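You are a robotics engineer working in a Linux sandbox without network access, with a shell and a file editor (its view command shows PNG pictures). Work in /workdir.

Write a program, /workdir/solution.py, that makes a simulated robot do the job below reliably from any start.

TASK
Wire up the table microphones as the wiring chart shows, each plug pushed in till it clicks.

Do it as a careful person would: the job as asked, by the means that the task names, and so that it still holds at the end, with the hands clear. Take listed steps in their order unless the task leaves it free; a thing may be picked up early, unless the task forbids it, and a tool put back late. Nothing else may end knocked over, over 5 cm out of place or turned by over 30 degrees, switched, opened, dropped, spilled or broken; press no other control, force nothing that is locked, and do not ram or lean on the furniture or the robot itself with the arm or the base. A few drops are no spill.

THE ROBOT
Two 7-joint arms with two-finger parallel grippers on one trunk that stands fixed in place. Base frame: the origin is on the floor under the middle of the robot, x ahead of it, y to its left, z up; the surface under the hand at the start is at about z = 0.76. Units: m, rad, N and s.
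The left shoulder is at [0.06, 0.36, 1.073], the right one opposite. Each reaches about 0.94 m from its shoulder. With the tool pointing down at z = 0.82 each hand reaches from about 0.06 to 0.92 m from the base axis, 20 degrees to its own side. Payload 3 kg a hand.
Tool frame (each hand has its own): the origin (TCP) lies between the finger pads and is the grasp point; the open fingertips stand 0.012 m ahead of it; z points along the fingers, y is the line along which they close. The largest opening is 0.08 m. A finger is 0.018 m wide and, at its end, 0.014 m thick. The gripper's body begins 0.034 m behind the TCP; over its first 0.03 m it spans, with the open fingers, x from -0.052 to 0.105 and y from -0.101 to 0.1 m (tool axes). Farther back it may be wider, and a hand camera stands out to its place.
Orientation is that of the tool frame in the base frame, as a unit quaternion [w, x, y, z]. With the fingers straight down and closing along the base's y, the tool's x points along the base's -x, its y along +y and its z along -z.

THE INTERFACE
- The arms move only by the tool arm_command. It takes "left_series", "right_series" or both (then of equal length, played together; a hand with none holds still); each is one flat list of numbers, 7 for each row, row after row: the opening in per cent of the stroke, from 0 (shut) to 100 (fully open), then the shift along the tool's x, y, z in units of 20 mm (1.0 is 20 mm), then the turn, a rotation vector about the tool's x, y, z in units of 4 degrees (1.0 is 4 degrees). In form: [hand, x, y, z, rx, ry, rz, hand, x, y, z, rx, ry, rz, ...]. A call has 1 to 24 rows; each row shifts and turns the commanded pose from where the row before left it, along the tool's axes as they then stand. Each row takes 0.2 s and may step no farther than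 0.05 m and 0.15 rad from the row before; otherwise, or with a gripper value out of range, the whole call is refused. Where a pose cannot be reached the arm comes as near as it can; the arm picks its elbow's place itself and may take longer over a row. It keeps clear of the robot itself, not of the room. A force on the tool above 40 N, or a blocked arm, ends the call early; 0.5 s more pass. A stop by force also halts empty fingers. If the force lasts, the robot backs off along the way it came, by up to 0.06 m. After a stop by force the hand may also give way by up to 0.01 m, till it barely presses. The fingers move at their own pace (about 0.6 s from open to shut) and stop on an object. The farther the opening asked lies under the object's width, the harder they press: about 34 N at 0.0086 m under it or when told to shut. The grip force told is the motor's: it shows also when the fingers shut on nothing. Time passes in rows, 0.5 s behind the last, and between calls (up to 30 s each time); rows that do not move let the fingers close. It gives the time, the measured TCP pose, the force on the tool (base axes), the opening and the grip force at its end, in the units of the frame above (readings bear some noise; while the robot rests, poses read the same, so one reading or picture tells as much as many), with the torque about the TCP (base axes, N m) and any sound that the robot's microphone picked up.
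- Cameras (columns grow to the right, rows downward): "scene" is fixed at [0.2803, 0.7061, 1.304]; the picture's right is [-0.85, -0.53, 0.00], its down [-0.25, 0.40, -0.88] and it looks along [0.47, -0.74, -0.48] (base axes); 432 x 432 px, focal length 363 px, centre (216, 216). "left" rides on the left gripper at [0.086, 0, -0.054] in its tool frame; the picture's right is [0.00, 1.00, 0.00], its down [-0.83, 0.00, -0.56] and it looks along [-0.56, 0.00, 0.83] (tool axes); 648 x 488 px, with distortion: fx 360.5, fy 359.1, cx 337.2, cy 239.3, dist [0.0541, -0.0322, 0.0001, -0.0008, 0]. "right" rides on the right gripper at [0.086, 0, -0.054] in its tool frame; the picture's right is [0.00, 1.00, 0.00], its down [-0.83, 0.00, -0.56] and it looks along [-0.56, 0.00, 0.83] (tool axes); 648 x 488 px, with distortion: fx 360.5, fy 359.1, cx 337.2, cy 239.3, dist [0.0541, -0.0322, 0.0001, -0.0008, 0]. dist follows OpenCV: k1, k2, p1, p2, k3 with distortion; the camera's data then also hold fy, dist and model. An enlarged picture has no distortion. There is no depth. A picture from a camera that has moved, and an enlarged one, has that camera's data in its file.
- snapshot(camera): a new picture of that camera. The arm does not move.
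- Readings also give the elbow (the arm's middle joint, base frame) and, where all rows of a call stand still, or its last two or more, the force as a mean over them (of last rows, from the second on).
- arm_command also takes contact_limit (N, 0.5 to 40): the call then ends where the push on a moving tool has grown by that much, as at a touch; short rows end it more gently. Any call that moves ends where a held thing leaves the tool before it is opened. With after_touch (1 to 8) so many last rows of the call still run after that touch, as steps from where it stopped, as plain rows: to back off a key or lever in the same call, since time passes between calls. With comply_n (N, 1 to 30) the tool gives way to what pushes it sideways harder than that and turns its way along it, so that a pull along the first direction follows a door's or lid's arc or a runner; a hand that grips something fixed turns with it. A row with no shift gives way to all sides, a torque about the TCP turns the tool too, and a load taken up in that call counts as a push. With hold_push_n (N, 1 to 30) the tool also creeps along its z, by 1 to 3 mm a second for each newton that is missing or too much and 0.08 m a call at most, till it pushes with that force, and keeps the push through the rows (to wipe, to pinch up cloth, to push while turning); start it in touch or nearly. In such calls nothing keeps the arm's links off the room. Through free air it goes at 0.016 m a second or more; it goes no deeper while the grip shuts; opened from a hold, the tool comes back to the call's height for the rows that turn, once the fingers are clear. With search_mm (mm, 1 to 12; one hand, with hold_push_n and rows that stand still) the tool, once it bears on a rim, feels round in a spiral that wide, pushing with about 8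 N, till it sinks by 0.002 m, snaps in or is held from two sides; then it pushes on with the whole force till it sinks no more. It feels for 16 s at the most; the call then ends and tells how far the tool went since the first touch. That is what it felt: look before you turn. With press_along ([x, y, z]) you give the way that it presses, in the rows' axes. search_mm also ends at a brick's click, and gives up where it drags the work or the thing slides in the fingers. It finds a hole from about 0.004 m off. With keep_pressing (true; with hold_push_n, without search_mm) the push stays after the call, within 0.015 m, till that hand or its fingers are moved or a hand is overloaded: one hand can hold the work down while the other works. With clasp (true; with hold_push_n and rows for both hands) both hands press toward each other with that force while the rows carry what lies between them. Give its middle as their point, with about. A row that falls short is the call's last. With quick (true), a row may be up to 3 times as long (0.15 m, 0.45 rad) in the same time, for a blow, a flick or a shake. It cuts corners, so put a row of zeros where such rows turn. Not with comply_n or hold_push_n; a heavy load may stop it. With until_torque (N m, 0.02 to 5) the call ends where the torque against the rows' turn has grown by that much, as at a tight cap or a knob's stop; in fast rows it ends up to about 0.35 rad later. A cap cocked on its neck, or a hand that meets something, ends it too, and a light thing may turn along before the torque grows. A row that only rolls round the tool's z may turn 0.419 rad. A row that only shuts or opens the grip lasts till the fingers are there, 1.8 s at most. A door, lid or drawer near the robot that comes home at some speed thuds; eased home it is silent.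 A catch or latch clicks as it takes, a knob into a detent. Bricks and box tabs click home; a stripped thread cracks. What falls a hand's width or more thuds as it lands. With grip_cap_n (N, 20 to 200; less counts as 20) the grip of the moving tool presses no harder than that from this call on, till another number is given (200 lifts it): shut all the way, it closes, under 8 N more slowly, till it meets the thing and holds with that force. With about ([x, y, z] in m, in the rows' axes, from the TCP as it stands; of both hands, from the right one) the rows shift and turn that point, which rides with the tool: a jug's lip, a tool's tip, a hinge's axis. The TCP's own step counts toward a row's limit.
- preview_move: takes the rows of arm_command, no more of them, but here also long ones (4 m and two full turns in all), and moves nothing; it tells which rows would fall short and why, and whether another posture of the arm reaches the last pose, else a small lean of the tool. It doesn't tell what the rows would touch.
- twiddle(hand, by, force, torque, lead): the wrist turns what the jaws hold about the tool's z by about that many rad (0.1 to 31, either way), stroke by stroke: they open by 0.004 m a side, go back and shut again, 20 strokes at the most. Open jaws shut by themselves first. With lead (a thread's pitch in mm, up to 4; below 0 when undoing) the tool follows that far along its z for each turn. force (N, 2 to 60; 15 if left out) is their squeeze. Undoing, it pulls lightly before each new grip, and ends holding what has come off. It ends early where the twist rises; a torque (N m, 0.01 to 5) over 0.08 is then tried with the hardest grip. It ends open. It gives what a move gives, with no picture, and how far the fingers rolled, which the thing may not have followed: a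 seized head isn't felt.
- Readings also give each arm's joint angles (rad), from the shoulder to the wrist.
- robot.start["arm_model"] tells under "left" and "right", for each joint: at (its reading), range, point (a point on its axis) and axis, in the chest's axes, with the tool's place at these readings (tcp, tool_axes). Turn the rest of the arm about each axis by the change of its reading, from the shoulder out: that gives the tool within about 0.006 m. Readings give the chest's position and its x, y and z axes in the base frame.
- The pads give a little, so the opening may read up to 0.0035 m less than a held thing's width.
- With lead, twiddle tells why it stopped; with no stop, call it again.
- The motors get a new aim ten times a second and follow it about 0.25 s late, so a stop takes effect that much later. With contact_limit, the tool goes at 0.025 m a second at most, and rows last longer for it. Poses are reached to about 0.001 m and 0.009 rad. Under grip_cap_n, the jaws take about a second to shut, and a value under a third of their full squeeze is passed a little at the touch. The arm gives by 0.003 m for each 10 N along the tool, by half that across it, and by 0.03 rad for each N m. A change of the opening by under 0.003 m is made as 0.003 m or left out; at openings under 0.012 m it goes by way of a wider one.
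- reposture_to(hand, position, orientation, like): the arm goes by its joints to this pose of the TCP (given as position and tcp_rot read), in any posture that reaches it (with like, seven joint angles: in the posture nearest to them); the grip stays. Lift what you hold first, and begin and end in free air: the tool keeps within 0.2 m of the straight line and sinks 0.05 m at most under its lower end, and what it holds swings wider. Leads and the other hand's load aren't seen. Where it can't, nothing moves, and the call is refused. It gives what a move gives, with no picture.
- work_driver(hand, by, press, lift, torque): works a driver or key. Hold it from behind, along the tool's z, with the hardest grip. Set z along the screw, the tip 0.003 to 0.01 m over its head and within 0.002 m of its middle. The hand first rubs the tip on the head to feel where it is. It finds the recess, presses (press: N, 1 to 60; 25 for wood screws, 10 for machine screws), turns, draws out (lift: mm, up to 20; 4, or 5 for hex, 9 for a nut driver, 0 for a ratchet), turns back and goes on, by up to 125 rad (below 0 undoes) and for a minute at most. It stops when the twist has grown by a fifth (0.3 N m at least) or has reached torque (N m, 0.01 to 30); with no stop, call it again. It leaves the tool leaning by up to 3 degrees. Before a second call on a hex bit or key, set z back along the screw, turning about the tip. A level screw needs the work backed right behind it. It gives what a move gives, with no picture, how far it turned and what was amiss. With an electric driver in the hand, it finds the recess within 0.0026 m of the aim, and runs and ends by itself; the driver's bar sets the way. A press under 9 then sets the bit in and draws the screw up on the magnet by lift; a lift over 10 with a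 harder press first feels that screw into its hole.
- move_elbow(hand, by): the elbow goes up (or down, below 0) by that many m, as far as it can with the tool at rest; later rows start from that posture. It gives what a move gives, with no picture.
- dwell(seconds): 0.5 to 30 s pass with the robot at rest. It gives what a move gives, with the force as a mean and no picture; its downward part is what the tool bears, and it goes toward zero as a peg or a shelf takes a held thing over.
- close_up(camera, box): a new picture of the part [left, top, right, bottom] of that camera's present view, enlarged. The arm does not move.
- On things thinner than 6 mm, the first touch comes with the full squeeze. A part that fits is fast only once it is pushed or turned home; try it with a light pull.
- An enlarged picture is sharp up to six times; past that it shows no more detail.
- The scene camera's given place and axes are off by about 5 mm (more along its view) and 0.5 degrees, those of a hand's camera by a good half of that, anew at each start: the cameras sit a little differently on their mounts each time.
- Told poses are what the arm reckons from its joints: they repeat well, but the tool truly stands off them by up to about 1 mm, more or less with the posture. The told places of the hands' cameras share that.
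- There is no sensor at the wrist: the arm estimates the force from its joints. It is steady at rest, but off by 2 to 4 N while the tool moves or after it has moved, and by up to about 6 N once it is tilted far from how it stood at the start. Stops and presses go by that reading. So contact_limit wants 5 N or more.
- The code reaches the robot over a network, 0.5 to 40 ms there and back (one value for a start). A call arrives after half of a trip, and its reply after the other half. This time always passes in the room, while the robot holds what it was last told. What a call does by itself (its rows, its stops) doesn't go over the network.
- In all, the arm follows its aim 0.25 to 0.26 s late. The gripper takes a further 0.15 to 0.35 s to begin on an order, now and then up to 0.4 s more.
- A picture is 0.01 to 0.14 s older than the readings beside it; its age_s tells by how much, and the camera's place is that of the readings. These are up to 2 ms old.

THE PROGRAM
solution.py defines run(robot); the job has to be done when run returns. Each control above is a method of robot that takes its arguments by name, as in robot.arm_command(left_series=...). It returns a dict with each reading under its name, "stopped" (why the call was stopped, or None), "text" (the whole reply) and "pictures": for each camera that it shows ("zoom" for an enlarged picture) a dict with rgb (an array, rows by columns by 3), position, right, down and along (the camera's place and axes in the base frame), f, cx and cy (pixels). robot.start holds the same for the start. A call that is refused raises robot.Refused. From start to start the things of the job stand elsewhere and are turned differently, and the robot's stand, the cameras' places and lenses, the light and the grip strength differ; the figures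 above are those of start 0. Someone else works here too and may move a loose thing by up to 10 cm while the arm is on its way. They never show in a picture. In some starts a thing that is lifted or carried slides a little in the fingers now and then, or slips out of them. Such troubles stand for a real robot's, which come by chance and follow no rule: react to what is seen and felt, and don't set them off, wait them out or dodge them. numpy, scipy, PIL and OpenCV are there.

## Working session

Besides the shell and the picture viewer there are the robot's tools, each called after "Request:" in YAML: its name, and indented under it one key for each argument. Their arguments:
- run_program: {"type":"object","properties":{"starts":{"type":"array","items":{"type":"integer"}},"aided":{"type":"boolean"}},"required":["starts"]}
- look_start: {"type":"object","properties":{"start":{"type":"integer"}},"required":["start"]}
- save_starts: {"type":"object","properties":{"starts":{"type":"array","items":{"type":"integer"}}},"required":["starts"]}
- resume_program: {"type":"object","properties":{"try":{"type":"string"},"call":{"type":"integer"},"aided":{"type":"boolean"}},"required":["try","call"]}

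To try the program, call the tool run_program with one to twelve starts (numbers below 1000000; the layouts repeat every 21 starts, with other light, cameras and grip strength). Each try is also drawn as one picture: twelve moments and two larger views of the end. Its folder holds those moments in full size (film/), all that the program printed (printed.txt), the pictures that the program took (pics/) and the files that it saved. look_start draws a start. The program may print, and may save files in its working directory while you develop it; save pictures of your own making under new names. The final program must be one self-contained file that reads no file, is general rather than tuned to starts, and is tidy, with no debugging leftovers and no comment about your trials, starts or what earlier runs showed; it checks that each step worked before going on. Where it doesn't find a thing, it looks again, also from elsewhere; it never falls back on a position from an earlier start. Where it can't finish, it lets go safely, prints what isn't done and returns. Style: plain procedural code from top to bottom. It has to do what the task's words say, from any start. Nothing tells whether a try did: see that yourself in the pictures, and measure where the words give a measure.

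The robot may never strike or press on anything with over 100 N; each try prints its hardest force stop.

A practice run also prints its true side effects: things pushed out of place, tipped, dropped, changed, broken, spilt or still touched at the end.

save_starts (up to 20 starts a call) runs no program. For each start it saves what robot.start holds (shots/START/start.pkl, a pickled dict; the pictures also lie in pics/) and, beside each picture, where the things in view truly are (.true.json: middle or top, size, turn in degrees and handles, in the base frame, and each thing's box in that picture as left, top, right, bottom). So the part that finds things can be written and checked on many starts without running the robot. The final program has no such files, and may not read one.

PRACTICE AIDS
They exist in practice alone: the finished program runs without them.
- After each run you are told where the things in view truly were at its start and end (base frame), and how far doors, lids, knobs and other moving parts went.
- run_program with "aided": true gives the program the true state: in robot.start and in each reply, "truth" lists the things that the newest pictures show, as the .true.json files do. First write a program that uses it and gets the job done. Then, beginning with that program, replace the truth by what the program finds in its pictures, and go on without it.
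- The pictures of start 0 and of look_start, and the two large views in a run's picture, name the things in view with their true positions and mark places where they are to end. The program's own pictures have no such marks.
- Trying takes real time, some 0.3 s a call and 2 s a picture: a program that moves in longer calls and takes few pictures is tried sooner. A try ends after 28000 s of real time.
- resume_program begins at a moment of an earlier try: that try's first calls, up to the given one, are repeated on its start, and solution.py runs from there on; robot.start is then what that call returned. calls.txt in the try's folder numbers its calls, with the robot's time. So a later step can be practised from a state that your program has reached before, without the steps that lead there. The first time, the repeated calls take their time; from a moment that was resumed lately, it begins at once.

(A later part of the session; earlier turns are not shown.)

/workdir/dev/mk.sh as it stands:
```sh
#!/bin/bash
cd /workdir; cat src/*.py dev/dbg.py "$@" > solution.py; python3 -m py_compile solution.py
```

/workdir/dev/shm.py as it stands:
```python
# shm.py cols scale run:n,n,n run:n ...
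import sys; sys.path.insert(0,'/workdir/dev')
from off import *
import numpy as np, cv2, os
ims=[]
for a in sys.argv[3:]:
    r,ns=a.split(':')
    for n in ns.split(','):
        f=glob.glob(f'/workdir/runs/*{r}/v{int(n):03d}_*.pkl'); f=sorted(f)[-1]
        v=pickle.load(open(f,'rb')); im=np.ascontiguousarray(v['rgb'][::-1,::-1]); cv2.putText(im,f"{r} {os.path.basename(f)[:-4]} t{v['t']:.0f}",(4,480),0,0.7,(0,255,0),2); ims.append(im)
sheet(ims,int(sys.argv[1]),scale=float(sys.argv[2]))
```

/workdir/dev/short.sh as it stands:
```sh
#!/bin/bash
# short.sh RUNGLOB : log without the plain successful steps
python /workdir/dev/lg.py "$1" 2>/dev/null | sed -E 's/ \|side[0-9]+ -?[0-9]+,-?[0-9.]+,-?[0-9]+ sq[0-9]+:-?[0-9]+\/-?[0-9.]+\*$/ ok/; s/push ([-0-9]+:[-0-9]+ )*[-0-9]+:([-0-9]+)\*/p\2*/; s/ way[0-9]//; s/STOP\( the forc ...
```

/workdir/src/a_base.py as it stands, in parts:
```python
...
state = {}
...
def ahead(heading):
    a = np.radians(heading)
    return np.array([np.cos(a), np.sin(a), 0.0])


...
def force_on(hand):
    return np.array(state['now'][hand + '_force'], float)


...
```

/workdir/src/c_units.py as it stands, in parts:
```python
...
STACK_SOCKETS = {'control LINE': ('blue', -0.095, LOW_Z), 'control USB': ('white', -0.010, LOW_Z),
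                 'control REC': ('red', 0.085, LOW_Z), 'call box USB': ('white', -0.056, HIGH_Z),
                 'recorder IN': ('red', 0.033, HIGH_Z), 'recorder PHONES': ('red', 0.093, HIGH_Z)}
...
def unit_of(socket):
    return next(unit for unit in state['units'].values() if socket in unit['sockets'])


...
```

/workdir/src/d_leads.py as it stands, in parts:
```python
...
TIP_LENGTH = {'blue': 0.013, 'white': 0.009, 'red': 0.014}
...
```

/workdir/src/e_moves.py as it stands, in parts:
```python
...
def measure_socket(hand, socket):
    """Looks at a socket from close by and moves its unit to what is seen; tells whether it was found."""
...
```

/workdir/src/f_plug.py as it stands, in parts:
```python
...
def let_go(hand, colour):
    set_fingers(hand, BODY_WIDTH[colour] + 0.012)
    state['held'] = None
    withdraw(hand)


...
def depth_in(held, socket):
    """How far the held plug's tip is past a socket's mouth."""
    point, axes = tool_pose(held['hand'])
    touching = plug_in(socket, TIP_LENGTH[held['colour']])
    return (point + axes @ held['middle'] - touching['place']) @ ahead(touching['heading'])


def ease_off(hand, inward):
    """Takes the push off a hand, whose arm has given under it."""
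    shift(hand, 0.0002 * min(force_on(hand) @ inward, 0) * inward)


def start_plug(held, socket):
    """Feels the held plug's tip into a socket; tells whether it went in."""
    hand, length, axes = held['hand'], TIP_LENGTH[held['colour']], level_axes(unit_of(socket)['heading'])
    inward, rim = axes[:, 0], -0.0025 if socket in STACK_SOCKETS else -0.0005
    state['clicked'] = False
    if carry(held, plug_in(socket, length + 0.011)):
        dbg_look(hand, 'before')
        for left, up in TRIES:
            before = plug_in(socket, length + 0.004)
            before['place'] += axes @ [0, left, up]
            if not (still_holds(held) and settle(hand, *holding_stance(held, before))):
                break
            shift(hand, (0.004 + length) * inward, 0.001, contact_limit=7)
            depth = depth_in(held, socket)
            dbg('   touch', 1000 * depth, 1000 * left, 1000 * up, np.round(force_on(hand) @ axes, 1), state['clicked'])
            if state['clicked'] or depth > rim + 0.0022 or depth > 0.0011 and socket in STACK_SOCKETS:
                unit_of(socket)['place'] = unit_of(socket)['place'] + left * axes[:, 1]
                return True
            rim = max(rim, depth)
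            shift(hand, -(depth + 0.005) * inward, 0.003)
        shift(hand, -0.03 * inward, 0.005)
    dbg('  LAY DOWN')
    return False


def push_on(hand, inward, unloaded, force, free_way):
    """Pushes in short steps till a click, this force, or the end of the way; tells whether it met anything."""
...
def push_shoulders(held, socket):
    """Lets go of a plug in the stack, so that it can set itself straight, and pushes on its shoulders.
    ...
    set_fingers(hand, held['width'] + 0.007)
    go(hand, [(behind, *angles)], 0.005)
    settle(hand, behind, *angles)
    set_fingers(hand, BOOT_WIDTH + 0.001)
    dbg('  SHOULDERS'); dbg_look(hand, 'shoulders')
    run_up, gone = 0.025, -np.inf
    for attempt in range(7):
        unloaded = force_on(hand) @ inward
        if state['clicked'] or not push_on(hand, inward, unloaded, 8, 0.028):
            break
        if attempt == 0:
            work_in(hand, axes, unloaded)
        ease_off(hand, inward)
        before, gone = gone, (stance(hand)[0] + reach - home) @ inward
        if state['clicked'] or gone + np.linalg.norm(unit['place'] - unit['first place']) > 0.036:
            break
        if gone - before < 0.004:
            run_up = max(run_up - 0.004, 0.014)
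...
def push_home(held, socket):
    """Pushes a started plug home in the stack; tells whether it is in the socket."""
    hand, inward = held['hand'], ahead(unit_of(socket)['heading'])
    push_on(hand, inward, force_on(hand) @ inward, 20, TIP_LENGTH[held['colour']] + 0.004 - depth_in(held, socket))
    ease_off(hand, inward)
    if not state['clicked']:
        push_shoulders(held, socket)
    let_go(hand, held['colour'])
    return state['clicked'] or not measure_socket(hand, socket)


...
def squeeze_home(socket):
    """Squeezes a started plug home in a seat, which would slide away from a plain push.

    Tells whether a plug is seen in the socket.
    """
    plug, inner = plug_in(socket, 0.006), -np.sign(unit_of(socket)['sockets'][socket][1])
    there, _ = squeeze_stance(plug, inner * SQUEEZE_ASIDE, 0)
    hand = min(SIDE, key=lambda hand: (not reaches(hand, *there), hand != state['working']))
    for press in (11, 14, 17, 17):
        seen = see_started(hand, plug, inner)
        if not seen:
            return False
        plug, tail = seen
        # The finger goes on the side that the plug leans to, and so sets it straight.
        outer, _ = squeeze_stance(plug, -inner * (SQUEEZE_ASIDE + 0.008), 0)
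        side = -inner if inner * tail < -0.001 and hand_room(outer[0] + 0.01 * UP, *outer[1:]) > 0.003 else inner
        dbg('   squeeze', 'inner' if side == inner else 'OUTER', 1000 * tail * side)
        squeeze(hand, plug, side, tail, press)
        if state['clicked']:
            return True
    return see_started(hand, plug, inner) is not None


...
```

```bash
cd /workdir && python3 - <<'EOF'
def sub(f, a, b):
    s = open(f).read(); assert s.count(a) == 1, (f, a, s.count(a)); open(f, 'w').write(s.replace(a, b))
sub('src/f_plug.py', """            if state['clicked'] or depth > rim + 0.0022 or depth > 0.0011 and socket in STACK_SOCKETS:
                unit_of(socket)['place'] = unit_of(socket)['place'] + left * axes[:, 1]
                return True
""", """            inside = depth > rim + 0.0022
            if socket in STACK_SOCKETS and (inside or depth > 0.0011):
                push_on(hand, inward, force_on(hand) @ inward, 20, length + 0.004 - depth)
                inside = depth_in(held, socket) > 0.003
                ease_off(hand, inward)
            if state['clicked'] or inside:
                unit_of(socket)['place'] = unit_of(socket)['place'] + left * axes[:, 1]
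                return True
""")
sub('src/f_plug.py', '''"""Feels the held plug's tip into a socket; tells whether it went in."""''', '''"""Feels the held plug's tip into a socket, and pushes on if that is in the heavy stack; tells whether it went in."""''')
sub('src/f_plug.py', """    hand, inward = held['hand'], ahead(unit_of(socket)['heading'])
    push_on(hand, inward, force_on(hand) @ inward, 20, TIP_LENGTH[held['colour']] + 0.004 - depth_in(held, socket))
    ease_off(hand, inward)
    if not state['clicked']:
        push_shoulders(held, socket)
    let_go(hand, held['colour'])
    return state['clicked'] or not measure_socket(hand, socket)
""", """    if not state['clicked']:
        push_shoulders(held, socket)
    let_go(held['hand'], held['colour'])
    return state['clicked'] or not measure_socket(held['hand'], socket)
""")
sub('src/f_plug.py', """        if state['clicked'] or not push_on(hand, inward, unloaded, 8, 0.028):
""", """        # Where the fingers meet nothing soon, the plug has dropped out.
        if state['clicked'] or not push_on(hand, inward, unloaded, 8, 0.028 if attempt else 0.013):
""")
EOF
for s in 53 91 33 29 25 45 31; do dev/short.sh "062_start$s" 170; done | grep -vE "hoist.*laid[^|]*$|END|c[0-9] @[^ ]+( w15.[0-9])? t[0-9.>]+ (ok|p[0-9]+\*)$"
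```

```text
== 062_start53
[126|18|c72] rake c18 L .71,.24 > .66,.23
[294|42|c185] S2 IN R20 c3 @.66,-.01,87 t5.7 |side46 -2,-0.7,6 |side47 10,1.7,0 STOP66*
[511|64|c318] S2 OUT R20 c3 @.66,-.28,87 |sock 4,3,-4 t6.3 ok
[693|88|c455] S4 IN R20 c0 @.61,-.48,-100 t7.9 |side92 1,-0.1,-0 STOP40 ok
[897|116|c608] REC L30 c4 @.60,.35,-92 t3.8 push 3:17 4:20 4:24 |SHOULDERS p19*
== 062_start91
[155|15|c60] rake c14 L .72,.13 > .67,.12
[175|18|c70] rake c14 L .71,-.04 > .63,-.08
[420|51|c231] S1 OUT R20 c0 @.61,-.01,82 t4.6>4.8>6.9 |side55 -1,1.0,1 STOP40 |side56 10,-0.2,-2 STOP40*
[610|76|c373] S3 IN R20 c1 @.64,-.55,-82 t6.7 |side80 -1,0.5,-0 STOP50*
== 062_start33
[133|18|c73] hoist blue c9 .70,.44,98 L10t > .61,.28,90
[254|35|c137] S1 IN L20 c0 @.61,-.04,-107 t8.7 |side39 1,0.6,-2 STOP40*
[457|53|c236] S1 OUT R20 c2 @.71,-.15,90 |sock 3,2,-0 t7.9 ok
[755|90|c439] S3 OUT R20 c2 @.64,-.31,90 t7.1 |side94 -0,0.1,-0 STOP40 |side95 6,-0.6,-3 STOP40 ok
[947|115|c590] call box USB L20 c0 @.64,.53,84 t3.6 push 0:12 2:13 3:20 |SHOULDERS p16*
== 062_start29
[144|15|c63] rake c16 L .73,-.05 > .68,-.07
[162|18|c73] rake c17 L .71,-.04 > .66,-.04
[385|40|c195] S1 OUT R20 c2 @.69,-.21,74 |sock 3,1,-0 t6.7 |side44 -2,0.4,1 STOP40*
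[584|64|c321] S2 OUT R20 c6 @.73,-.32,92 t4.8>4.8>7.8 |side68 0,-0.4,1 |side69 12,-1.6,1 STOP40*
[667|74|c387] S3 IN R20 c0 @.68,-.56,-78 t6.7 |side78 -1,0.1,-0 |side79 f0.42 12,1.6,-0*
[747|84|c452] S3 OUT R20 c1 @.60,-.45,90 |sock 7,1,-2 t5.3>5.4>8.6 |side88 2,-0.2,-0 STOP40 |side89 f0.37 12,-2.0,1*
[830|94|c518] S4 IN R20 c1 @.61,-.69,-100 t3.6>5.6 |side98 -2,-0.1,-0 STOP40 ok
== 062_start25
[140|15|c63] S1 IN L30 c10 @.71,-.05,-63 t6.6 ok
[202|22|c107] LINE L30b c3 @.70,.24,57 t6.7 push 2:12 3:13 3:21 |SHOULDERS p16*
[452|52|c270] S2 IN R20 c0 @.66,-.29,-80 t7.6 |side56 0,1.4,0 STOP40
[571|70|c360] S3 IN R20 c0 @.63,-.44,-100 t3.7>4.8>6.3 |side74 1,0.8,-0
[642|79|c412] S3 OUT R20 c2 @.67,-.52,87 |sock 8,2,-0 t5.9 ok
[701|88|c457] S4 IN R20 c1 @.66,-.60,-94 t-1.0 t0.7 t3.3>4.7>6.4 ok
[847|107|c567] REC L30 c4 @.60,.24,-90 t-0.7 t-0.9 t6.4 p9*
== 062_start45
[328|39|c188] S2 IN R20 c2 @.68,-.35,-82 t6.8 |side43 -0,-0.4,-1 STOP40 ok
[473|55|c281] S2 OUT R20 c10 @.65,-.24,86 t6.9 ok
[539|64|c328] S3 IN R20 c1 @.63,-.48,-102 t7.7 |side68 1,-0.2,-1 STOP40*
[600|73|c374] S3 OUT R20 c1 @.68,-.40,87 t5.0>5.8 |side77 0,-0.7,1 ok
[681|83|c436] S4 IN R20 c1 @.67,-.65,-83 t6.7 |side87 0,-0.4,-0 ok
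== 062_start31
[136|15|c64] rake c13 L .72,.13 > .66,.11
[156|18|c74] LINE R30b c10 @.65,.18,96 t8.5 p10*
[204|24|c106] rake c10 R .77,-.08 > .69,-.12
[294|36|c160] spares1/2
[313|44|c177] spares1/2 S1 OUT R20 c9 @.65,-.08,92 |hov 0.30 |landed 7.1 |landed 7.1 |landed 7.2
[539|77|c328] S2 OUT R20 c7 @.75,-.22,82 |sock 6,1,-1 t8.2 ok
[901|127|c591] REC L30 c4 @.65,.24,-90 w11.6 t6.0 p13*
```

```bash
cd /workdir && python3 - <<'EOF'
import glob,re,collections
C=collections.Counter(); big=[]
for f in sorted(glob.glob('runs/0[4-6]*/log.txt')):
    if int(f[5:8]) not in (45,46,47,50,57,61,62): continue
    L=open(f).read().split('\n'); att=0; sock=None
    for i,l in enumerate(L):
        m=re.search(r'socket (.*) (left|right) moved',l)
        if m: sock=m[1]; att=0
        if '   squeeze ' in l:
            att+=1; j=i+1; st=0; last=''
            while re.match(r'\[.*?\]\s+(\d+ \[|stopped|heard)',L[j]):
                m=re.search(r'limit at (\d+)',L[j])
                if m: st=int(m[1])
                elif 'heard' not in L[j]: last=L[j]
                j+=1
            ok='SNAP' in last
            C[att,ok,'stop' if st else '']+=1
            if st>42: big.append((st,f[5:-8],att,ok))
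for k in sorted(C): print(k,C[k])
print(sorted(big))
EOF
awk -F'[][|]' '($2>=330 && $2<=365)' runs/062_start53/log.txt | sed -E 's/stopped in row [0-9]+ \((left|right) hand\): the force on the tool//; s/\(the readings.*\[\[/[[/' | cut -c1-120;  awk -F'[][|]' '($2>=700 && $2<=740)' runs/062_start29/log.txt | cut -c1-120
```

```text
(1, False, '') 22
(1, False, 'stop') 56
(1, True, '') 249
(1, True, 'stop') 32
(2, False, '') 1
(2, False, 'stop') 9
(2, True, '') 50
(2, True, 'stop') 14
(3, False, '') 1
(3, False, 'stop') 2
(3, True, '') 5
(3, True, 'stop') 2
(4, False, '') 1
(4, True, '') 2
[(43, '046_start99', 1, False), (43, '047_start75', 3, False), (44, '047_start101', 1, False), (44, '047_start75', 2, False), (44, '050_start136', 1, True), (45, '047_start115', 1, True), (45, '050_start136', 1, False), (47, '045_start78', 2, True), (47, '050_start89', 1, False), (48, '045_start63', 1, False), (50, '050_start95', 1, False), (50, '057_start114', 1, False), (50, '062_start91', 1, True), (52, '047_start101', 2, True), (54, '045_start66', 2, True), (54, '050_start96', 1, False), (66, '062_start53', 2, True)]
[333|46|c212]      1 [-14.0, -13.5, -1.0] [-2.8, -3.3, 10.7] 1.3 
[334|46|c213]      2 [-12.2, -13.2, -1.0] [-1.1, -2.0, 10.6] 5.9 
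[336|46|c214]      3 [-10.9, -13.3, -0.7] [-2.2, -1.5, 10.4] 4.9 
[336|46|c215]      4 [-9.3, -13.5, -0.8] [-3.8, -3.2, 10.7] 7.9 
[338|46|c216]      5 [-8.7, -13.8, -0.9] [-5.4, -2.0, 11.1] 8.3 
[339|46|c217]      6 [-7.6, -13.3, -1.1] [-9.0, -4.0, 12.1] 11.0 
[341|46|c218]      7 [-6.1, -13.1, -1.3] [-10.5, -4.9, 12.9] 9.5 
[342|46|c219]      8 [-4.0, -12.9, -1.3] [-10.9, -3.0, 13.3] 11.0 
[344|46|c220]      9 [-1.6, -12.1, -1.6] [-9.3, -1.4, 12.5] 9.8 
[349|47|c224]   side right fit 0.453 10.4 1.7 0.31
[349|47|c224]    squeeze inner 0.168
[355|47|c230]      1 [-13.8, -13.1, -1.2] [-1.1, -2.9, 13.3] 2.5 
[356|47|c231]      2 [-12.1, -13.3, -1.6] [-1.9, -2.5, 13.0] 6.8 
[357|47|c232]      3 [-11.8, -13.3, -1.5] [-4.3, -2.1, 14.2] 8.7 
[359|47|c233]      4 [-10.8, -12.6, -2.1] [-8.6, -3.5, 16.2] 12.7 
[361|47|c234]    stopped right  passed its limit at 66 N [[0.802, -0.041, 0.809], 87.8, 0.16, -29.2]
[361|47|c234]      5 [-9.2, -12.2, -2.1] [0.5, 0.9, 1.8] 3.4 SNAP
[700|78|c409]   side right fit 0.48 -0.904 0.149 -0.18
[700|78|c409]    squeeze inner -0.097
[707|78|c416]      1 [-13.4, -14.2, -0.4] [0.0, 0.8, 9.4] 2.0 
[709|78|c417]      2 [-12.4, -14.4, -0.9] [0.5, 1.1, 10.9] 5.0 
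[710|78|c418]      3 [-11.1, -14.7, -0.6] [-3.5, 0.6, 12.0] 7.1 
[711|78|c419]      4 [-10.6, -15.0, -0.5] [-3.9, 1.0, 11.6] 7.4 
[713|78|c420]      5 [-9.4, -14.9, -0.3] [-6.2, 0.1, 13.0] 10.1 
[714|78|c421]      6 [-8.6, -14.8, -0.1] [-12.4, 0.8, 14.0] 9.3 
[714|78|c422]      7 [-7.1, -14.7, -0.2] [-11.0, 1.3, 13.6] 8.8 
[715|78|c423]      8 [-4.4, -14.2, -0.1] [-12.6, 0.9, 14.5] 8.2 
[716|78|c424]      9 [-2.3, -14.3, -0.5] [-12.3, 2.9, 14.1] 8.5 
[718|78|c425]      10 [-0.1, -14.3, -0.7] [-12.2, 1.6, 15.2] 10.2 
[723|79|c429]   side right fit 0.416 12.0 1.6 -0.308
[723|79|c429]    squeeze inner -0.167
[730|79|c437]      1 [-13.6, -13.3, -0.6] [0.3, -0.5, 12.0] 2.5 
[731|79|c438]      2 [-12.3, -13.2, -0.7] [-0.5, 0.9, 13.7] 7.3 
[732|79|c439]      3 [-11.9, -13.4, -0.5] [-3.7, 0.1, 14.6] 9.4 
[734|79|c440]      4 [-11.0, -13.4, -0.6] [-6.0, 0.7, 15.8] 13.2 SNAP
```

```bash
cd /workdir && sed -i 's/for press in (11, 14, 17, 17):/for press in (13, 16, 18, 18):/' src/f_plug.py && awk -F'[][|]' '($2>=200 && $2<=400)' runs/062_start31/log.txt | grep -E "SCAN|STEP|hover|landed|gripped" | cut -c1-170; python3 dev/shm.py 4 0.6 062_start31:46,47,48; cp v/a.png v/b.png; python3 - <<'EOF'
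import subprocess
print(open('/workdir/dev/maps2.py').read())
EOF
```

```text
[204|24|c106] SCAN ['control LINE', 'seat 1 IN'] ['control LINE'] 2 2 [[12, 24, 0], [3, 33, 0], [4, 32, 0]]
[204|24|c106]  STEP rake c10 R 0.77,-0.08 > 0.69,-0.12 of [[9.5, 'rake'], [12.1, 'plug']]
[231|27|c118] SCAN ['control LINE', 'seat 1 IN'] ['control LINE'] 2 2 [[12, 24, 0], [3, 33, 0], [4, 32, 0]]
[231|27|c118]  STEP S1 IN R20 c5 @0.68,-0.17,-96 of [[4.6, 'g_up']]
[246|29|c123]   hover right blue fit 0.449 [2.3, 3.2] 1.3
[250|29|c126]   gripped 0.0149 [0.195, -0.0, 14.4] [[0.678, -0.165, 0.78], -94.3, 19.7, -0.41] [1.2, -1.9, -0.1]
[294|36|c160] SCAN ['seat 1 OUT', 'seat 2 IN'] [] 1 2 [[5, 4, 0], [2, 34, 0]]
[313|44|c177] SCAN ['seat 1 OUT', 'seat 2 IN'] [] 1 2 [[4, 6, 0], [2, 52, 0]]
[313|44|c177]  STEP S1 OUT R20 c9 @0.65,-0.08,92 of [[9.0, 'g_up'], [10.6, 'lead'], [16.8, 'rake'], [21.0, 'g_up'], [28.7, 'rake']]
[332|46|c182]   hover right blue fit 0.305 [0.569, -0.553] -0.661
[334|46|c184]   landed 7.1
[340|47|c189]   hover right blue fit 0.492 [-0.332, -0.626] -0.171
[343|47|c191]   landed 7.1
[348|48|c196]   hover right blue fit 0.493 [0.187, 0.247] 0.0056
[351|48|c198]   landed 7.2
[364|53|c211] SCAN ['seat 1 OUT', 'seat 2 IN'] [] 2 2 [[2, 17, 0], [2, 34, 0], [2, 17, 0]]
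[364|53|c211]  STEP hoist blue c10 0.62,-0.41,-98 R10t > 0.66,-0.81,-90 of [[10.1, 'lead']]
[372|54|c213]   hover right blue fit 0.538 [-0.143, 1.6] -2.1
[376|54|c217]   gripped 0.0149 [0.401, 0.0, 12.3] [[0.621, -0.406, 0.779], 79.5, 10.4, -0.0185] [-0.2, -0.1, -0.9]
# maps2.py cols scale RUN:n,n RUN:n ... : top views of scans from several runs on one sheet
import sys,re; sys.path.insert(0,'/workdir/dev')
from data import *
g=load_src('a','b','c','d'); ims=[]
for a in sys.argv[3:]:
    r,ns=a.split(':'); fs={int(f.split('/')[-1][1:4]):f for f in glob.glob(glob.glob(f'/workdir/runs/{r}')[0]+'/v*.pkl')}
    for n in map(int,ns.split(',')):
        V=[]; k=n
        while k in fs and fs[k].endswith('_over.pkl') and len(V)<5:
            v=loadv(fs[k]); k-=1
            if V and v['hand' if 'hand' in v else 't']!=V[0]['hand' if 'hand' in v else 't'] and 'hand' in v: break
            V.append(v)
        y0=0.78 if np.mean([v['origin'][1] for v in V])>0 else 0.17
        x,y=np.meshgrid(np.arange(0.87,0.52,-0.001),np.arange(y0,y0-1.03,-0.001),indexing='ij'); P=np.dstack([x,y,0*x+0.765])
        best=np.full(x.shape,9.0); im=np.zeros(x.shape+(3,),np.uint8)
        for v in V:
            px=g['project'](v,P); d=np.where(g['sample'](g['clear_of_fingers'](v),px)>.99,np.linalg.norm(P-v['origin'],axis=-1),9); m=d<best
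            im[m]=g['sample'](v['rgb'],px)[m]; best=np.minimum(best,d)
        cv2.putText(im,f"{r.split('start')[-1]} v{n} t{V[0]['t']:.0f}",(4,22),0,0.8,(0,255,0),2); ims.append(im)
sheet(ims,int(sys.argv[1]),scale=float(sys.argv[2]))
```

View /workdir/v/b.png

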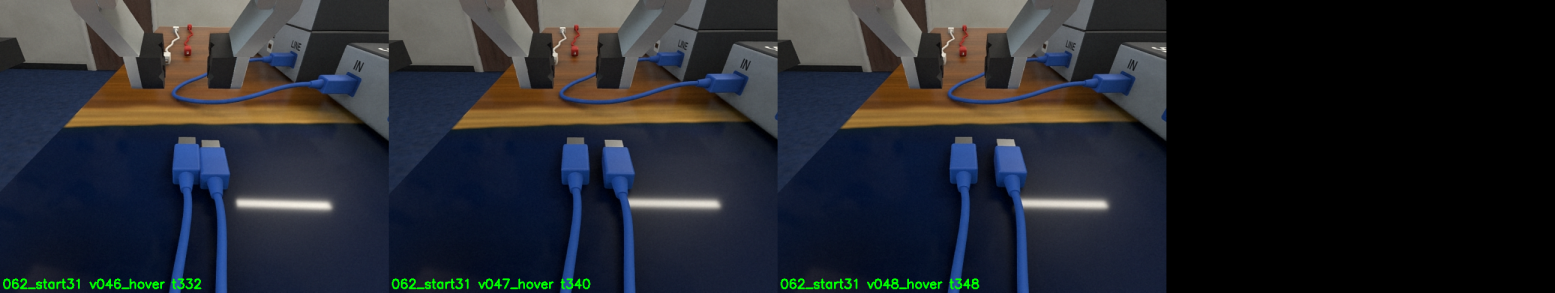

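```bash
cd /workdir && grep -B3 -A3 "left the tool" runs/0[456]*/log.txt | cut -c6-230 | head -50
```

```text
046_start80/log.txt-[82|18|c61]  step move_plug cost 10.1 [[[0.752, 0.0035], -77.0], 'left', [10, 10, 0, 0.003, 0.006, 1.0], [[0.637, -0.171], -96.4]] of [[10.1, 'm'], [10.4, 'm'], [11.2, 'r'], [11.9, 'm'], [12.2, 'm'], [12.6
046_start80/log.txt-[89|19|c63]   hover left blue fit 0.554 [-3.4, 1.5] -1.5
046_start80/log.txt-[95|19|c69]   gripped 0.015 [-0.17, 0.0, 14.7] [[0.745, 0.0071, 0.781], -78.5, 10.1, 9.9] [-0.4, 0.9, 3.6]
046_start80/log.txt:[96|19|c70]    stopped left stopped in row 2 (left hand): the held thing left the tool; the commanded pose is now the measured one [[0.746, 0.0076, 0.819], -78.4, 10.1, 9.9]

047_start111/log.txt-[252|47|c169]   hover left blue fit 0.336 [-2.4, -1.8] 1.4
047_start111/log.txt-[258|47|c175]   gripped 0.0152 [-2.9, -0.0, 16.7] [[0.631, 0.108, 0.779], 84.6, 30.3, 0.0245] [0.7, 0.3, -1.0]
047_start111/log.txt-[259|47|c176]   carry way 0 0.0262
047_start111/log.txt:[261|47|c177]    stopped left stopped in row 9 (left hand): the held thing left the tool; the commanded pose is now the measured one [[0.672, 0.134, 0.82], 34.5, 30.4, 0.426]
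047_start111/log.txt-[261|47|c177]   LAY DOWN
047_start111/log.txt-[272|51|c188] SCAN ['control LINE', 'seat 1 IN'] [] 2 2 [[6, 30, 0], [3, 33, 0], [6, 30, 1]]
047_start111/log.txt-[272|51|c188]  step plug_up cost 6.1 [[[0.675, 0.142], 68.5], 'control LINE', 'left', [30, 0, 0, 0.011, 0.004, 0.6]] of [[6.1, 'p'], [9.4, 'm'], [10.8, 'm'], [11.1, 'r'], [11.3, 'm'], [12.3, 'm']]

050_start92/log.txt-[56|11|c37]  STEP hoist white c8 0.66,-0.07,-87 L20 > 0.64,0.09,-90 of [[7.8, 'lead']]
050_start92/log.txt-[64|12|c39]   hover left white fit 0.445 [-2.2, 0.672] 0.952
050_start92/log.txt-[69|12|c45]   gripped 0.0151 [0.58, -0.0, 14.0] [[0.656, -0.068, 0.78], -86.1, 20.0, -0.116] [0.3, 0.7, 0.3]
050_start92/log.txt:[71|12|c46]    stopped left stopped in row 3 (left hand): the held thing left the tool; the commanded pose is now the measured one [[0.656, -0.068, 0.82], -86.1, 20.0, -0.116]
050_start92/log.txt-[79|15|c54] SCAN ['control LINE', 'seat 1 IN'] [] 2 2 [[3, 33, 0], [3, 33, 0], [3, 32, 0]]
050_start92/log.txt-[79|15|c54]   CLEAR
050_start92/log.txt-[79|15|c54]  STEP hoist white c9 0.64,0.25,90 L10t > 0.64,0.41,90 of [[8.5, 'lead']]

057_start114/log.txt-[64|12|c40]   hover left white fit 0.34 [-1.6, 1.0] 1.9
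057_start114/log.txt-[70|12|c46]   gripped 0.0148 [0.599, 0.0, 12.9] [[0.644, 0.214, 0.779], -69.6, 10.1, 0.0078] [-1.3, -0.2, -1.0]
057_start114/log.txt-[73|12|c48]    heard: thud
057_start114/log.txt:[73|12|c48]    stopped left stopped in row 5 (left hand): the held thing left the tool; the commanded pose is now the measured one [[0.646, 0.203, 0.896], -69.9, 1.3, 0.187]
057_start114/log.txt-[73|12|c48]   laid [-4.4, -245.5, 62.6]
057_start114/log.txt-[80|15|c56] SCAN ['control LINE', 'seat 1 IN'] [] 2 2 [[2, 34, 0], [3, 33, 0], [4, 32, 0]]
057_start114/log.txt-[80|15|c56]   CLEAR

062_start26/log.txt-[298|33|c159]  STEP hoist blue c9 0.75,-0.53,-90 R10r > 0.65,-0.58,-90 of [[8.9, 'lead'], [17.0, 'rake'], [40.9, 'rake']]
062_start26/log.txt-[307|34|c161]   hover right blue fit 0.561 [-0.395, 1.5] -2.3
062_start26/log.txt-[311|34|c164]   gripped 0.0157 [-0.684, -0.0, 13.5] [[0.745, -0.525, 0.779], -92.0, 9.9, 10.1] [0.4, 0.5, 2.2]
062_start26/log.txt:[312|34|c165]    stopped right stopped in row 3 (right hand): the held thing left the tool; the commanded pose is now the measured one [[0.745, -0.524, 0.82], -92.0, 9.9, 10.1]
062_start26/log.txt-[324|39|c177] SCAN ['seat 1 OUT', 'seat 2 IN'] [] 2 2 [[2, 34, 0], [2, 34, 0], [2, 34, 0]]
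062_start26/log.txt-[324|39|c177]  STEP hoist blue c14 0.75,-0.53,-90 R10rt > 0.65,-0.74,-90 of [[14.0, 'lead'], [15.9, 'rake'], [17.9, 'rake']]
062_start26/log.txt-[332|40|c179]   hover right blue fit 0.527 [-0.756, 1.3] -2.9
```

```bash
cd /workdir && dev/mk.sh
```

```text
(no output)
```

Request:
run_program:
  starts: [35,36,37,39,68,76,71,164]

```text
start 35: the program ran to its end; ended at 1238 s after 812 calls; force stops 2, the hardest at 45 N; side effects: none; picture: runs/063_start35/film.png
truly, at the start (base frame, m): red audio lead middle [0.634, 0.023, 0.763]; red audio plug middle [0.599, 0.185, 0.766], turned 12.0 degrees; red audio plug middle [0.669, -0.138, 0.766], turned -168.0 degrees; white usb lead middle [0.757, 0.248, 0.763]; white usb plug middle [0.743, 0.41, 0.766], turned 5.0 degrees; white usb plug middle [0.77, 0.086, 0.766], turned -175.0 degrees; blue network lead middle [0.722, 0.008, 0.763]; blue network plug middle [0.713, 0.172, 0.766], turned 3.0 degrees; blue network plug middle [0.73, -0.156, 0.766], turned -177.0 degrees; blue network lead middle [0.629, -0.285, 0.763]; blue network plug middle [0.63, -0.12, 0.766], turned 0.0 degrees; blue network plug middle [0.629, -0.449, 0.766], turned 180.0 degrees; blue network lead middle [0.689, -0.388, 0.765]; blue network plug middle [0.736, -0.231, 0.766], turned -17.0 degrees; blue network plug middle [0.649, -0.548, 0.766], turned 167.0 degrees; blue network lead middle [0.685, -0.377, 0.763]
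truly, at the end (base frame, m): red audio lead middle [0.709, 0.256, 0.801]; red audio plug middle [0.798, 0.241, 0.84], turned -87.0 degrees; red audio plug middle [0.796, 0.293, 0.784], turned -87.0 degrees; white usb lead middle [0.713, 0.165, 0.804]; white usb plug middle [0.799, 0.153, 0.84], turned -89.0 degrees; white usb plug middle [0.798, 0.198, 0.784], turned -87.0 degrees; blue network lead middle [0.709, 0.06, 0.773]; blue network plug middle [0.802, 0.114, 0.784], turned -88.0 degrees; blue network plug middle [0.79, 0.016, 0.784], turned -88.0 degrees; blue network lead middle [0.709, -0.092, 0.773]; blue network plug middle [0.791, -0.046, 0.784], turned -93.0 degrees; blue network plug middle [0.802, -0.147, 0.784], turned -90.0 degrees; blue network lead middle [0.701, -0.381, 0.773]; blue network plug middle [0.813, -0.361, 0.784], turned -93.0 degrees; blue network plug middle [0.758, -0.442, 0.784], turned -91.0 degrees; blue network lead middle [0.718, -0.251, 0.773]
All leads are plugged in.

start 36: the program ran to its end; ended at 1345 s after 971 calls; force stops 5, the hardest at 61 N; side effects: mic lead5 a on the floor; mic lead5 b on the floor; picture: runs/063_start36/film.png
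truly, at the start (base frame, m): red audio lead middle [0.682, 0.146, 0.764]; red audio plug middle [0.67, 0.311, 0.767], turned 5.0 degrees; red audio plug middle [0.693, -0.018, 0.766], turned -176.0 degrees; white usb lead middle [0.719, 0.071, 0.764]; white usb plug middle [0.665, 0.222, 0.767], turned 26.0 degrees; white usb plug middle [0.762, -0.085, 0.766], turned -164.0 degrees; blue network lead middle [0.684, 0.266, 0.764]; blue network plug middle [0.689, 0.431, 0.766], turned -2.0 degrees; blue network plug middle [0.673, 0.102, 0.768], turned 173.0 degrees; blue network lead middle [0.581, -0.267, 0.764]; blue network plug middle [0.565, -0.105, 0.766], turned 8.0 degrees; blue network plug middle [0.547, -0.419, 0.766], turned 146.0 degrees; blue network lead middle [0.606, -0.346, 0.764]; blue network plug middle [0.665, -0.198, 0.766], turned -32.0 degrees; blue network plug middle [0.598, -0.508, 0.766], turned -176.0 degrees; blue network lead middle [0.689, -0.256, 0.763]
truly, at the end (base frame, m): red audio lead middle [0.683, 0.293, 0.803]; red audio plug middle [0.773, 0.283, 0.84], turned -85.0 degrees; red audio plug middle [0.767, 0.334, 0.784], turned -84.0 degrees; white usb lead middle [0.692, 0.2, 0.804]; white usb plug middle [0.779, 0.194, 0.84], turned -85.0 degrees; white usb plug middle [0.775, 0.239, 0.784], turned -83.0 degrees; blue network lead middle [0.711, 0.078, 0.774]; blue network plug middle [0.782, 0.065, 0.784], turned -88.0 degrees; blue network plug middle [0.785, 0.155, 0.784], turned -84.0 degrees; blue network lead middle [0.712, -0.194, 0.772]; blue network plug middle [0.802, -0.247, 0.784], turned -91.0 degrees; blue network plug middle [0.796, -0.157, 0.784], turned -92.0 degrees; blue network lead middle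 [0.394, -0.457, 0.006]; blue network plug middle [0.371, -0.35, 0.009], turned -16.0 degrees; blue network plug middle [0.48, -0.4, 0.01], turned -18.0 degrees; blue network lead middle [0.703, -0.046, 0.773]
Not plugged in till it clicked: seat 3 OUT, seat 4 IN

start 37: the program ran to its end; ended at 984 s after 642 calls; force stops 0; side effects: none; picture: runs/063_start37/film.png
truly, at the start (base frame, m): red audio lead middle [0.672, 0.165, 0.763]; red audio plug middle [0.666, 0.33, 0.766], turned 3.0 degrees; red audio plug middle [0.676, 0.0, 0.766], turned -178.0 degrees; white usb lead middle [0.705, 0.244, 0.763]; white usb plug middle [0.656, 0.399, 0.766], turned 15.0 degrees; white usb plug middle [0.76, 0.091, 0.766], turned -163.0 degrees; blue network lead middle [0.709, 0.201, 0.765]; blue network plug middle [0.703, 0.365, 0.766], turned 6.0 degrees; blue network plug middle [0.711, 0.037, 0.766], turned -176.0 degrees; blue network lead middle [0.599, -0.262, 0.763]; blue network plug middle [0.601, -0.097, 0.766], turned -1.0 degrees; blue network plug middle [0.597, -0.426, 0.766], turned 179.0 degrees; blue network lead middle [0.748, -0.212, 0.764]; blue network plug middle [0.778, -0.05, 0.766], turned -8.0 degrees; blue network plug middle [0.709, -0.371, 0.767], turned 166.0 degrees; blue network lead middle [0.722, -0.308, 0.763]
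truly, at the end (base frame, m): red audio lead middle [0.661, 0.353, 0.801]; red audio plug middle [0.75, 0.34, 0.84], turned -85.0 degrees; red audio plug middle [0.747, 0.392, 0.784], turned -85.0 degrees; white usb lead middle [0.667, 0.261, 0.803]; white usb plug middle [0.755, 0.252, 0.84], turned -87.0 degrees; white usb plug middle [0.751, 0.297, 0.784], turned -85.0 degrees; blue network lead middle [0.688, 0.153, 0.772]; blue network plug middle [0.759, 0.213, 0.784], turned -87.0 degrees; blue network plug middle [0.791, 0.116, 0.784], turned -89.0 degrees; blue network lead middle [0.711, 0.007, 0.773]; blue network plug middle [0.791, 0.052, 0.784], turned -89.0 degrees; blue network plug middle [0.809, -0.038, 0.784], turned -89.0 degrees; blue network lead middle [0.71, -0.143, 0.773]; blue network plug middle [0.81, -0.101, 0.784], turned -91.0 degrees; blue network plug middle [0.783, -0.202, 0.784], turned -84.0 degrees; blue network lead middle [0.709, -0.309, 0.773]
All leads are plugged in.

start 39: the program ran to its end; ended at 1113 s after 740 calls; force stops 3, the hardest at 40 N; side effects: none; picture: runs/063_start39/film.png
truly, at the start (base frame, m): red audio lead middle [0.597, 0.113, 0.763]; red audio plug middle [0.613, 0.278, 0.766], turned -5.0 degrees; red audio plug middle [0.582, -0.051, 0.766], turned 175.0 degrees; white usb lead middle [0.658, 0.212, 0.763]; white usb plug middle [0.669, 0.374, 0.766], turned -4.0 degrees; white usb plug middle [0.646, 0.05, 0.766], turned 176.0 degrees; blue network lead middle [0.706, 0.147, 0.763]; blue network plug middle [0.728, 0.31, 0.766], turned -8.0 degrees; blue network plug middle [0.684, -0.016, 0.766], turned 172.0 degrees; blue network lead middle [0.642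, -0.274, 0.763]; blue network plug middle [0.674, -0.113, 0.766], turned -11.0 degrees; blue network plug middle [0.61, -0.435, 0.766], turned 169.0 degrees; blue network lead middle [0.755, -0.25, 0.763]; blue network plug middle [0.756, -0.085, 0.766], turned -2.0 degrees; blue network plug middle [0.769, -0.414, 0.766], turned -170.0 degrees; blue network lead middle [0.731, -0.354, 0.763]
truly, at the end (base frame, m): red audio lead middle [0.668, 0.239, 0.8]; red audio plug middle [0.758, 0.23, 0.839], turned -83.0 degrees; red audio plug middle [0.752, 0.282, 0.784], turned -83.0 degrees; white usb lead middle [0.679, 0.146, 0.803]; white usb plug middle [0.767, 0.142, 0.84], turned -84.0 degrees; white usb plug middle [0.761, 0.187, 0.784], turned -81.0 degrees; blue network lead middle [0.694, 0.052, 0.772]; blue network plug middle [0.773, 0.104, 0.784], turned -85.0 degrees; blue network plug middle [0.792, 0.014, 0.784], turned -87.0 degrees; blue network lead middle [0.713, -0.416, 0.773]; blue network plug middle [0.8, -0.371, 0.784], turned -88.0 degrees; blue network plug middle [0.803, -0.468, 0.784], turned -89.0 degrees; blue network lead middle [0.703, -0.091, 0.773]; blue network plug middle [0.793, -0.048, 0.784], turned -91.0 degrees; blue network plug middle [0.789, -0.143, 0.784], turned -86.0 degrees; blue network lead middle [0.706, -0.255, 0.773]
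All leads are plugged in.

start 68: the program ran to its end; ended at 1087 s after 688 calls; force stops 3, the hardest at 40 N; side effects: none; picture: runs/063_start68/film.png
truly, at the start (base frame, m): red audio lead middle [0.628, 0.073, 0.763]; red audio plug middle [0.605, 0.237, 0.766], turned 8.0 degrees; red audio plug middle [0.65, -0.09, 0.766], turned -172.0 degrees; white usb lead middle [0.695, 0.196, 0.764]; white usb plug middle [0.665, 0.356, 0.766], turned 11.0 degrees; white usb plug middle [0.73, 0.038, 0.767], turned -167.0 degrees; blue network lead middle [0.703, 0.099, 0.763]; blue network plug middle [0.705, 0.263, 0.766], turned 1.0 degrees; blue network plug middle [0.701, -0.065, 0.766], turned 180.0 degrees; blue network lead middle [0.603, -0.348, 0.763]; blue network plug middle [0.596, -0.183, 0.766], turned 2.0 degrees; blue network plug middle [0.609, -0.512, 0.766], turned -178.0 degrees; blue network lead middle [0.758, -0.365, 0.763]; blue network plug middle [0.768, -0.201, 0.766], turned -4.0 degrees; blue network plug middle [0.747, -0.529, 0.766], turned 176.0 degrees; blue network lead middle [0.707, -0.394, 0.763]
truly, at the end (base frame, m): red audio plug middle [0.758, 0.233, 0.84], turned -89.0 degrees; white usb lead middle [0.671, 0.16, 0.803]; white usb plug middle [0.757, 0.144, 0.84], turned -91.0 degrees; white usb plug middle [0.757, 0.19, 0.784], turned -88.0 degrees; blue network lead middle [0.667, 0.056, 0.773]; blue network plug middle [0.76, 0.105, 0.784], turned -90.0 degrees; blue network plug middle [0.751, 0.011, 0.784], turned -90.0 degrees; blue network lead middle [0.68, -0.098, 0.773]; blue network plug middle [0.748, -0.052, 0.784], turned -95.0 degrees; blue network plug middle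 [0.787, -0.143, 0.784], turned -88.0 degrees; blue network lead middle [0.701, -0.247, 0.773]; blue network plug middle [0.786, -0.205, 0.784], turned -92.0 degrees; blue network plug middle [0.792, -0.3, 0.784], turned -88.0 degrees; blue network lead middle [0.722, -0.411, 0.773]; blue network plug middle [0.792, -0.362, 0.784], turned -93.0 degrees; blue network plug middle [0.828, -0.455, 0.785], turned -86.0 degrees
All leads are plugged in.

start 76: the program ran to its end; ended at 1076 s after 729 calls; force stops 7, the hardest at 48 N; side effects: none; picture: runs/063_start76/film.png
truly, at the start (base frame, m): red audio lead middle [0.613, 0.093, 0.763]; red audio plug middle [0.625, 0.258, 0.766], turned -2.0 degrees; red audio plug middle [0.597, -0.071, 0.766], turned 175.0 degrees; white usb lead middle [0.633, 0.181, 0.763]; white usb plug middle [0.629, 0.343, 0.766], turned 5.0 degrees; white usb plug middle [0.635, 0.019, 0.766], turned -179.0 degrees; blue network lead middle [0.721, 0.097, 0.763]; blue network plug middle [0.68, 0.256, 0.766], turned 14.0 degrees; blue network plug middle [0.761, -0.062, 0.766], turned -166.0 degrees; blue network lead middle [0.592, -0.38, 0.763]; blue network plug middle [0.586, -0.216, 0.766], turned 2.0 degrees; blue network plug middle [0.598, -0.544, 0.766], turned -178.0 degrees; blue network lead middle [0.644, -0.287, 0.763]; blue network plug middle [0.651, -0.123, 0.766], turned -2.0 degrees; blue network plug middle [0.638, -0.452, 0.766], turned 178.0 degrees; blue network lead middle [0.75, -0.306, 0.763]
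truly, at the end (base frame, m): red audio lead middle [0.658, 0.231, 0.802]; red audio plug middle [0.747, 0.215, 0.84], turned -87.0 degrees; red audio plug middle [0.745, 0.267, 0.784], turned -87.0 degrees; white usb lead middle [0.663, 0.138, 0.803]; white usb plug middle [0.75, 0.126, 0.84], turned -87.0 degrees; white usb plug middle [0.747, 0.172, 0.784], turned -87.0 degrees; blue network lead middle [0.689, 0.031, 0.773]; blue network plug middle [0.753, 0.087, 0.784], turned -88.0 degrees; blue network plug middle [0.797, 0.014, 0.784], turned -85.0 degrees; blue network lead middle [0.702, -0.404, 0.773]; blue network plug middle [0.799, -0.367, 0.784], turned -86.0 degrees; blue network plug middle [0.78, -0.463, 0.784], turned -95.0 degrees; blue network lead middle [0.706, -0.251, 0.773]; blue network plug middle [0.792, -0.203, 0.784], turned -93.0 degrees; blue network plug middle [0.793, -0.304, 0.784], turned -83.0 degrees; blue network lead middle [0.729, -0.063, 0.774]
All leads are plugged in.

start 71: the program ran to its end; ended at 980 s after 632 calls; force stops 2, the hardest at 46 N; side effects: none; picture: runs/063_start71/film.png
truly, at the start (base frame, m): red audio lead middle [0.607, -0.046, 0.763]; red audio plug middle [0.627, 0.117, 0.766], turned -7.0 degrees; red audio plug middle [0.587, -0.21, 0.766], turned 173.0 degrees; white usb lead middle [0.646, 0.093, 0.763]; white usb plug middle [0.636, 0.255, 0.766], turned 4.0 degrees; white usb plug middle [0.656, -0.069, 0.766], turned -176.0 degrees; blue network lead middle [0.71, 0.017, 0.763]; blue network plug middle [0.687, 0.18, 0.766], turned 8.0 degrees; blue network plug middle [0.732, -0.146, 0.766], turned -172.0 degrees; blue network lead middle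 [0.643, -0.366, 0.763]; blue network plug middle [0.687, -0.208, 0.766], turned -15.0 degrees; blue network plug middle [0.599, -0.525, 0.766], turned 164.0 degrees; blue network lead middle [0.708, -0.501, 0.765]; blue network plug middle [0.669, -0.342, 0.766], turned 10.0 degrees; blue network plug middle [0.758, -0.658, 0.766], turned -161.0 degrees; blue network lead middle [0.709, -0.488, 0.763]
truly, at the end (base frame, m): red audio lead middle [0.655, 0.12, 0.801]; red audio plug middle [0.744, 0.132, 0.84], turned -69.0 degrees; red audio plug middle [0.727, 0.181, 0.784], turned -69.0 degrees; white usb lead middle [0.687, 0.033, 0.803]; white usb plug middle [0.774, 0.049, 0.84], turned -70.0 degrees; white usb plug middle [0.758, 0.091, 0.784], turned -68.0 degrees; blue network lead middle [0.688, -0.043, 0.773]; blue network plug middle [0.789, 0.013, 0.784], turned -70.0 degrees; blue network plug middle [0.763, -0.081, 0.784], turned -92.0 degrees; blue network lead middle [0.682, -0.191, 0.773]; blue network plug middle [0.759, -0.144, 0.784], turned -95.0 degrees; blue network plug middle [0.78, -0.24, 0.784], turned -86.0 degrees; blue network lead middle [0.684, -0.49, 0.773]; blue network plug middle [0.769, -0.456, 0.784], turned -92.0 degrees; blue network plug middle [0.778, -0.537, 0.784], turned -92.0 degrees; blue network lead middle [0.688, -0.341, 0.773]
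All leads are plugged in.

start 164: the program ran to its end; ended at 1024 s after 702 calls; force stops 1, the hardest at 40 N; side effects: none; picture: runs/063_start164/film.png
truly, at the start (base frame, m): red audio lead middle [0.582, 0.177, 0.764]; red audio plug middle [0.572, 0.339, 0.767], turned 10.0 degrees; red audio plug middle [0.578, 0.013, 0.766], turned -177.0 degrees; white usb lead middle [0.601, 0.295, 0.764]; white usb plug middle [0.61, 0.455, 0.766], turned -7.0 degrees; white usb plug middle [0.643, 0.146, 0.767], turned -147.0 degrees; blue network lead middle [0.718, 0.165, 0.763]; blue network plug middle [0.687, 0.326, 0.766], turned 11.0 degrees; blue network plug middle [0.749, 0.003, 0.766], turned -169.0 degrees; blue network lead middle [0.585, -0.268, 0.763]; blue network plug middle [0.577, -0.103, 0.766], turned 3.0 degrees; blue network plug middle [0.593, -0.432, 0.766], turned -177.0 degrees; blue network lead middle [0.66, -0.185, 0.763]; blue network plug middle [0.651, -0.021, 0.766], turned 3.0 degrees; blue network plug middle [0.668, -0.35, 0.766], turned -177.0 degrees; blue network lead middle [0.721, -0.307, 0.763]
truly, at the end (base frame, m): red audio lead middle [0.654, 0.324, 0.814]; red audio plug middle [0.739, 0.324, 0.84], turned -7.0 degrees; red audio plug middle [0.73, 0.375, 0.784], turned 74.0 degrees; white usb lead middle [0.665, 0.25, 0.798]; white usb plug middle [0.745, 0.281, 0.784], turned -79.0 degrees; white usb plug middle [0.752, 0.237, 0.839], turned -83.0 degrees; blue network lead middle [0.685, 0.143, 0.773]; blue network plug middle [0.763, 0.199, 0.784], turned -80.0 degrees; blue network plug middle [0.782, 0.121, 0.784], turned -87.0 degrees; blue network lead middle [0.692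, -0.304, 0.773]; blue network plug middle [0.781, -0.259, 0.784], turned -92.0 degrees; blue network plug middle [0.778, -0.359, 0.784], turned -87.0 degrees; blue network lead middle [0.69, 0.023, 0.773]; blue network plug middle [0.784, 0.058, 0.784], turned -92.0 degrees; blue network plug middle [0.772, -0.033, 0.784], turned -91.0 degrees; blue network lead middle [0.688, -0.14, 0.772]
All leads are plugged in.
```

```bash
cd /workdir; dev/short.sh '063_start36' 170 | head -50; grep -E "heard|stopped" runs/063_start36/log.txt | grep -v "as much as" | cut -c1-160
```

```text
== 063_start36
[20|8|c18] CLEAR hoist white c10 .66,.22,114 L10t > .62,.55,90 |hov 0.35 |laid [2.5, -0.756, 0.122] swing 116.5
[92|13|c43] CLEAR hoist red c19 .69,-.02,-84 L10r > .60,.30,-90 |laid [-0.4, 0.318, -0.205] swing 35.7 STOP40
[155|18|c72] LINE L30 c7 @.67,.10,-97 t7.6 p12*
[199|25|c105] S1 IN L20 c0 @.67,.38,67 t7.7 |side29 2,0.1,-1 STOP60 ok
[280|35|c167] CLEAR hoist blue c12 .56,-.10,100 R20 > .72,-.76,-90 |laid [-2.0, 0.639, -0.298] swing 10.0
[342|41|c199] S1 OUT R20 c2 @.70,-.09,88 |sock 4,2,-2 t1.7 t3.3 t8.6 |side45 0,-0.1,-1 |side46 -0,-0.7,4 STOP61*
[494|60|c323] CLEAR hoist blue c8 .62,-.52,-168 R10t > .64,-.69,-90 |laid [0.5, -0.388, 1.0] swing 102.6
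[564|66|c351] CLEAR hoist blue c10 .69,-.54,-14 R20 > .70,-.79,-90 |laid [0.1, 0.309, 0.496] swing 39.3
[630|72|c380] spares0/1
[716|90|c445] spares0/1 S3 IN R20 c0 @.69,-.40,-80 |sock 4,-1,-3 t2.2>2.3>3.4>5.4 |side94 -1,0.6,2 STOP41 |side95 8,1.9,0 STOP47*
[793|100|c512] NONE
[814|109|c531] NONE
[835|118|c550] S3 OUT R20 c2 @.67,-.38,-4 |sock 3,2,-2 |hov 0.32 w12.4 |ROLL OVER |heard: thud |heard: thud
[865|125|c573] NONE
[884|134|c592] NONE
[904|143|c611]
[921|147|c620] USB L30 c8 @.63,.22,-88 t3.8 p13*
[1084|180|c755] NONE
[1106|189|c776] NONE
[1126|198|c795] rake c16 L .81,.70 > .78,.57
[1157|203|c812] NONE
[1176|212|c831] NONE
[1197|221|c850] S3 OUT R20 c4 @.54,-.72,50 |hov 0.00
[1216|228|c864] NONE
[1236|237|c883] NONE
[1258|246|c902]
[1286|255|c922] NONE
[1306|264|c941] NONE
[1326|273|c960] |END ['seat 3 OUT', 'seat 4 IN']
[141|14|c60]    stopped left stopped in row 4 (left hand): the force on the tool passed its limit at 40 N (the readings are from after the stop); the commanded 
[253|29|c140]    stopped right stopped in row 2 (right hand): the force on the tool passed its limit at 60 N (the readings are from after the stop); the command
[420|46|c262]    stopped right stopped in row 2 (right hand): the force on the tool passed its limit at 61 N (the readings are from after the stop); the command
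[766|94|c484]    stopped right stopped in row 2 (right hand): the force on the tool passed its limit at 41 N (the readings are from after the stop); the command
[781|95|c500]    stopped right stopped in row 2 (right hand): the force on the tool passed its limit at 47 N (the readings are from after the stop); the command
[854|120|c562]    heard: thud
[856|120|c563]    heard: thud
```

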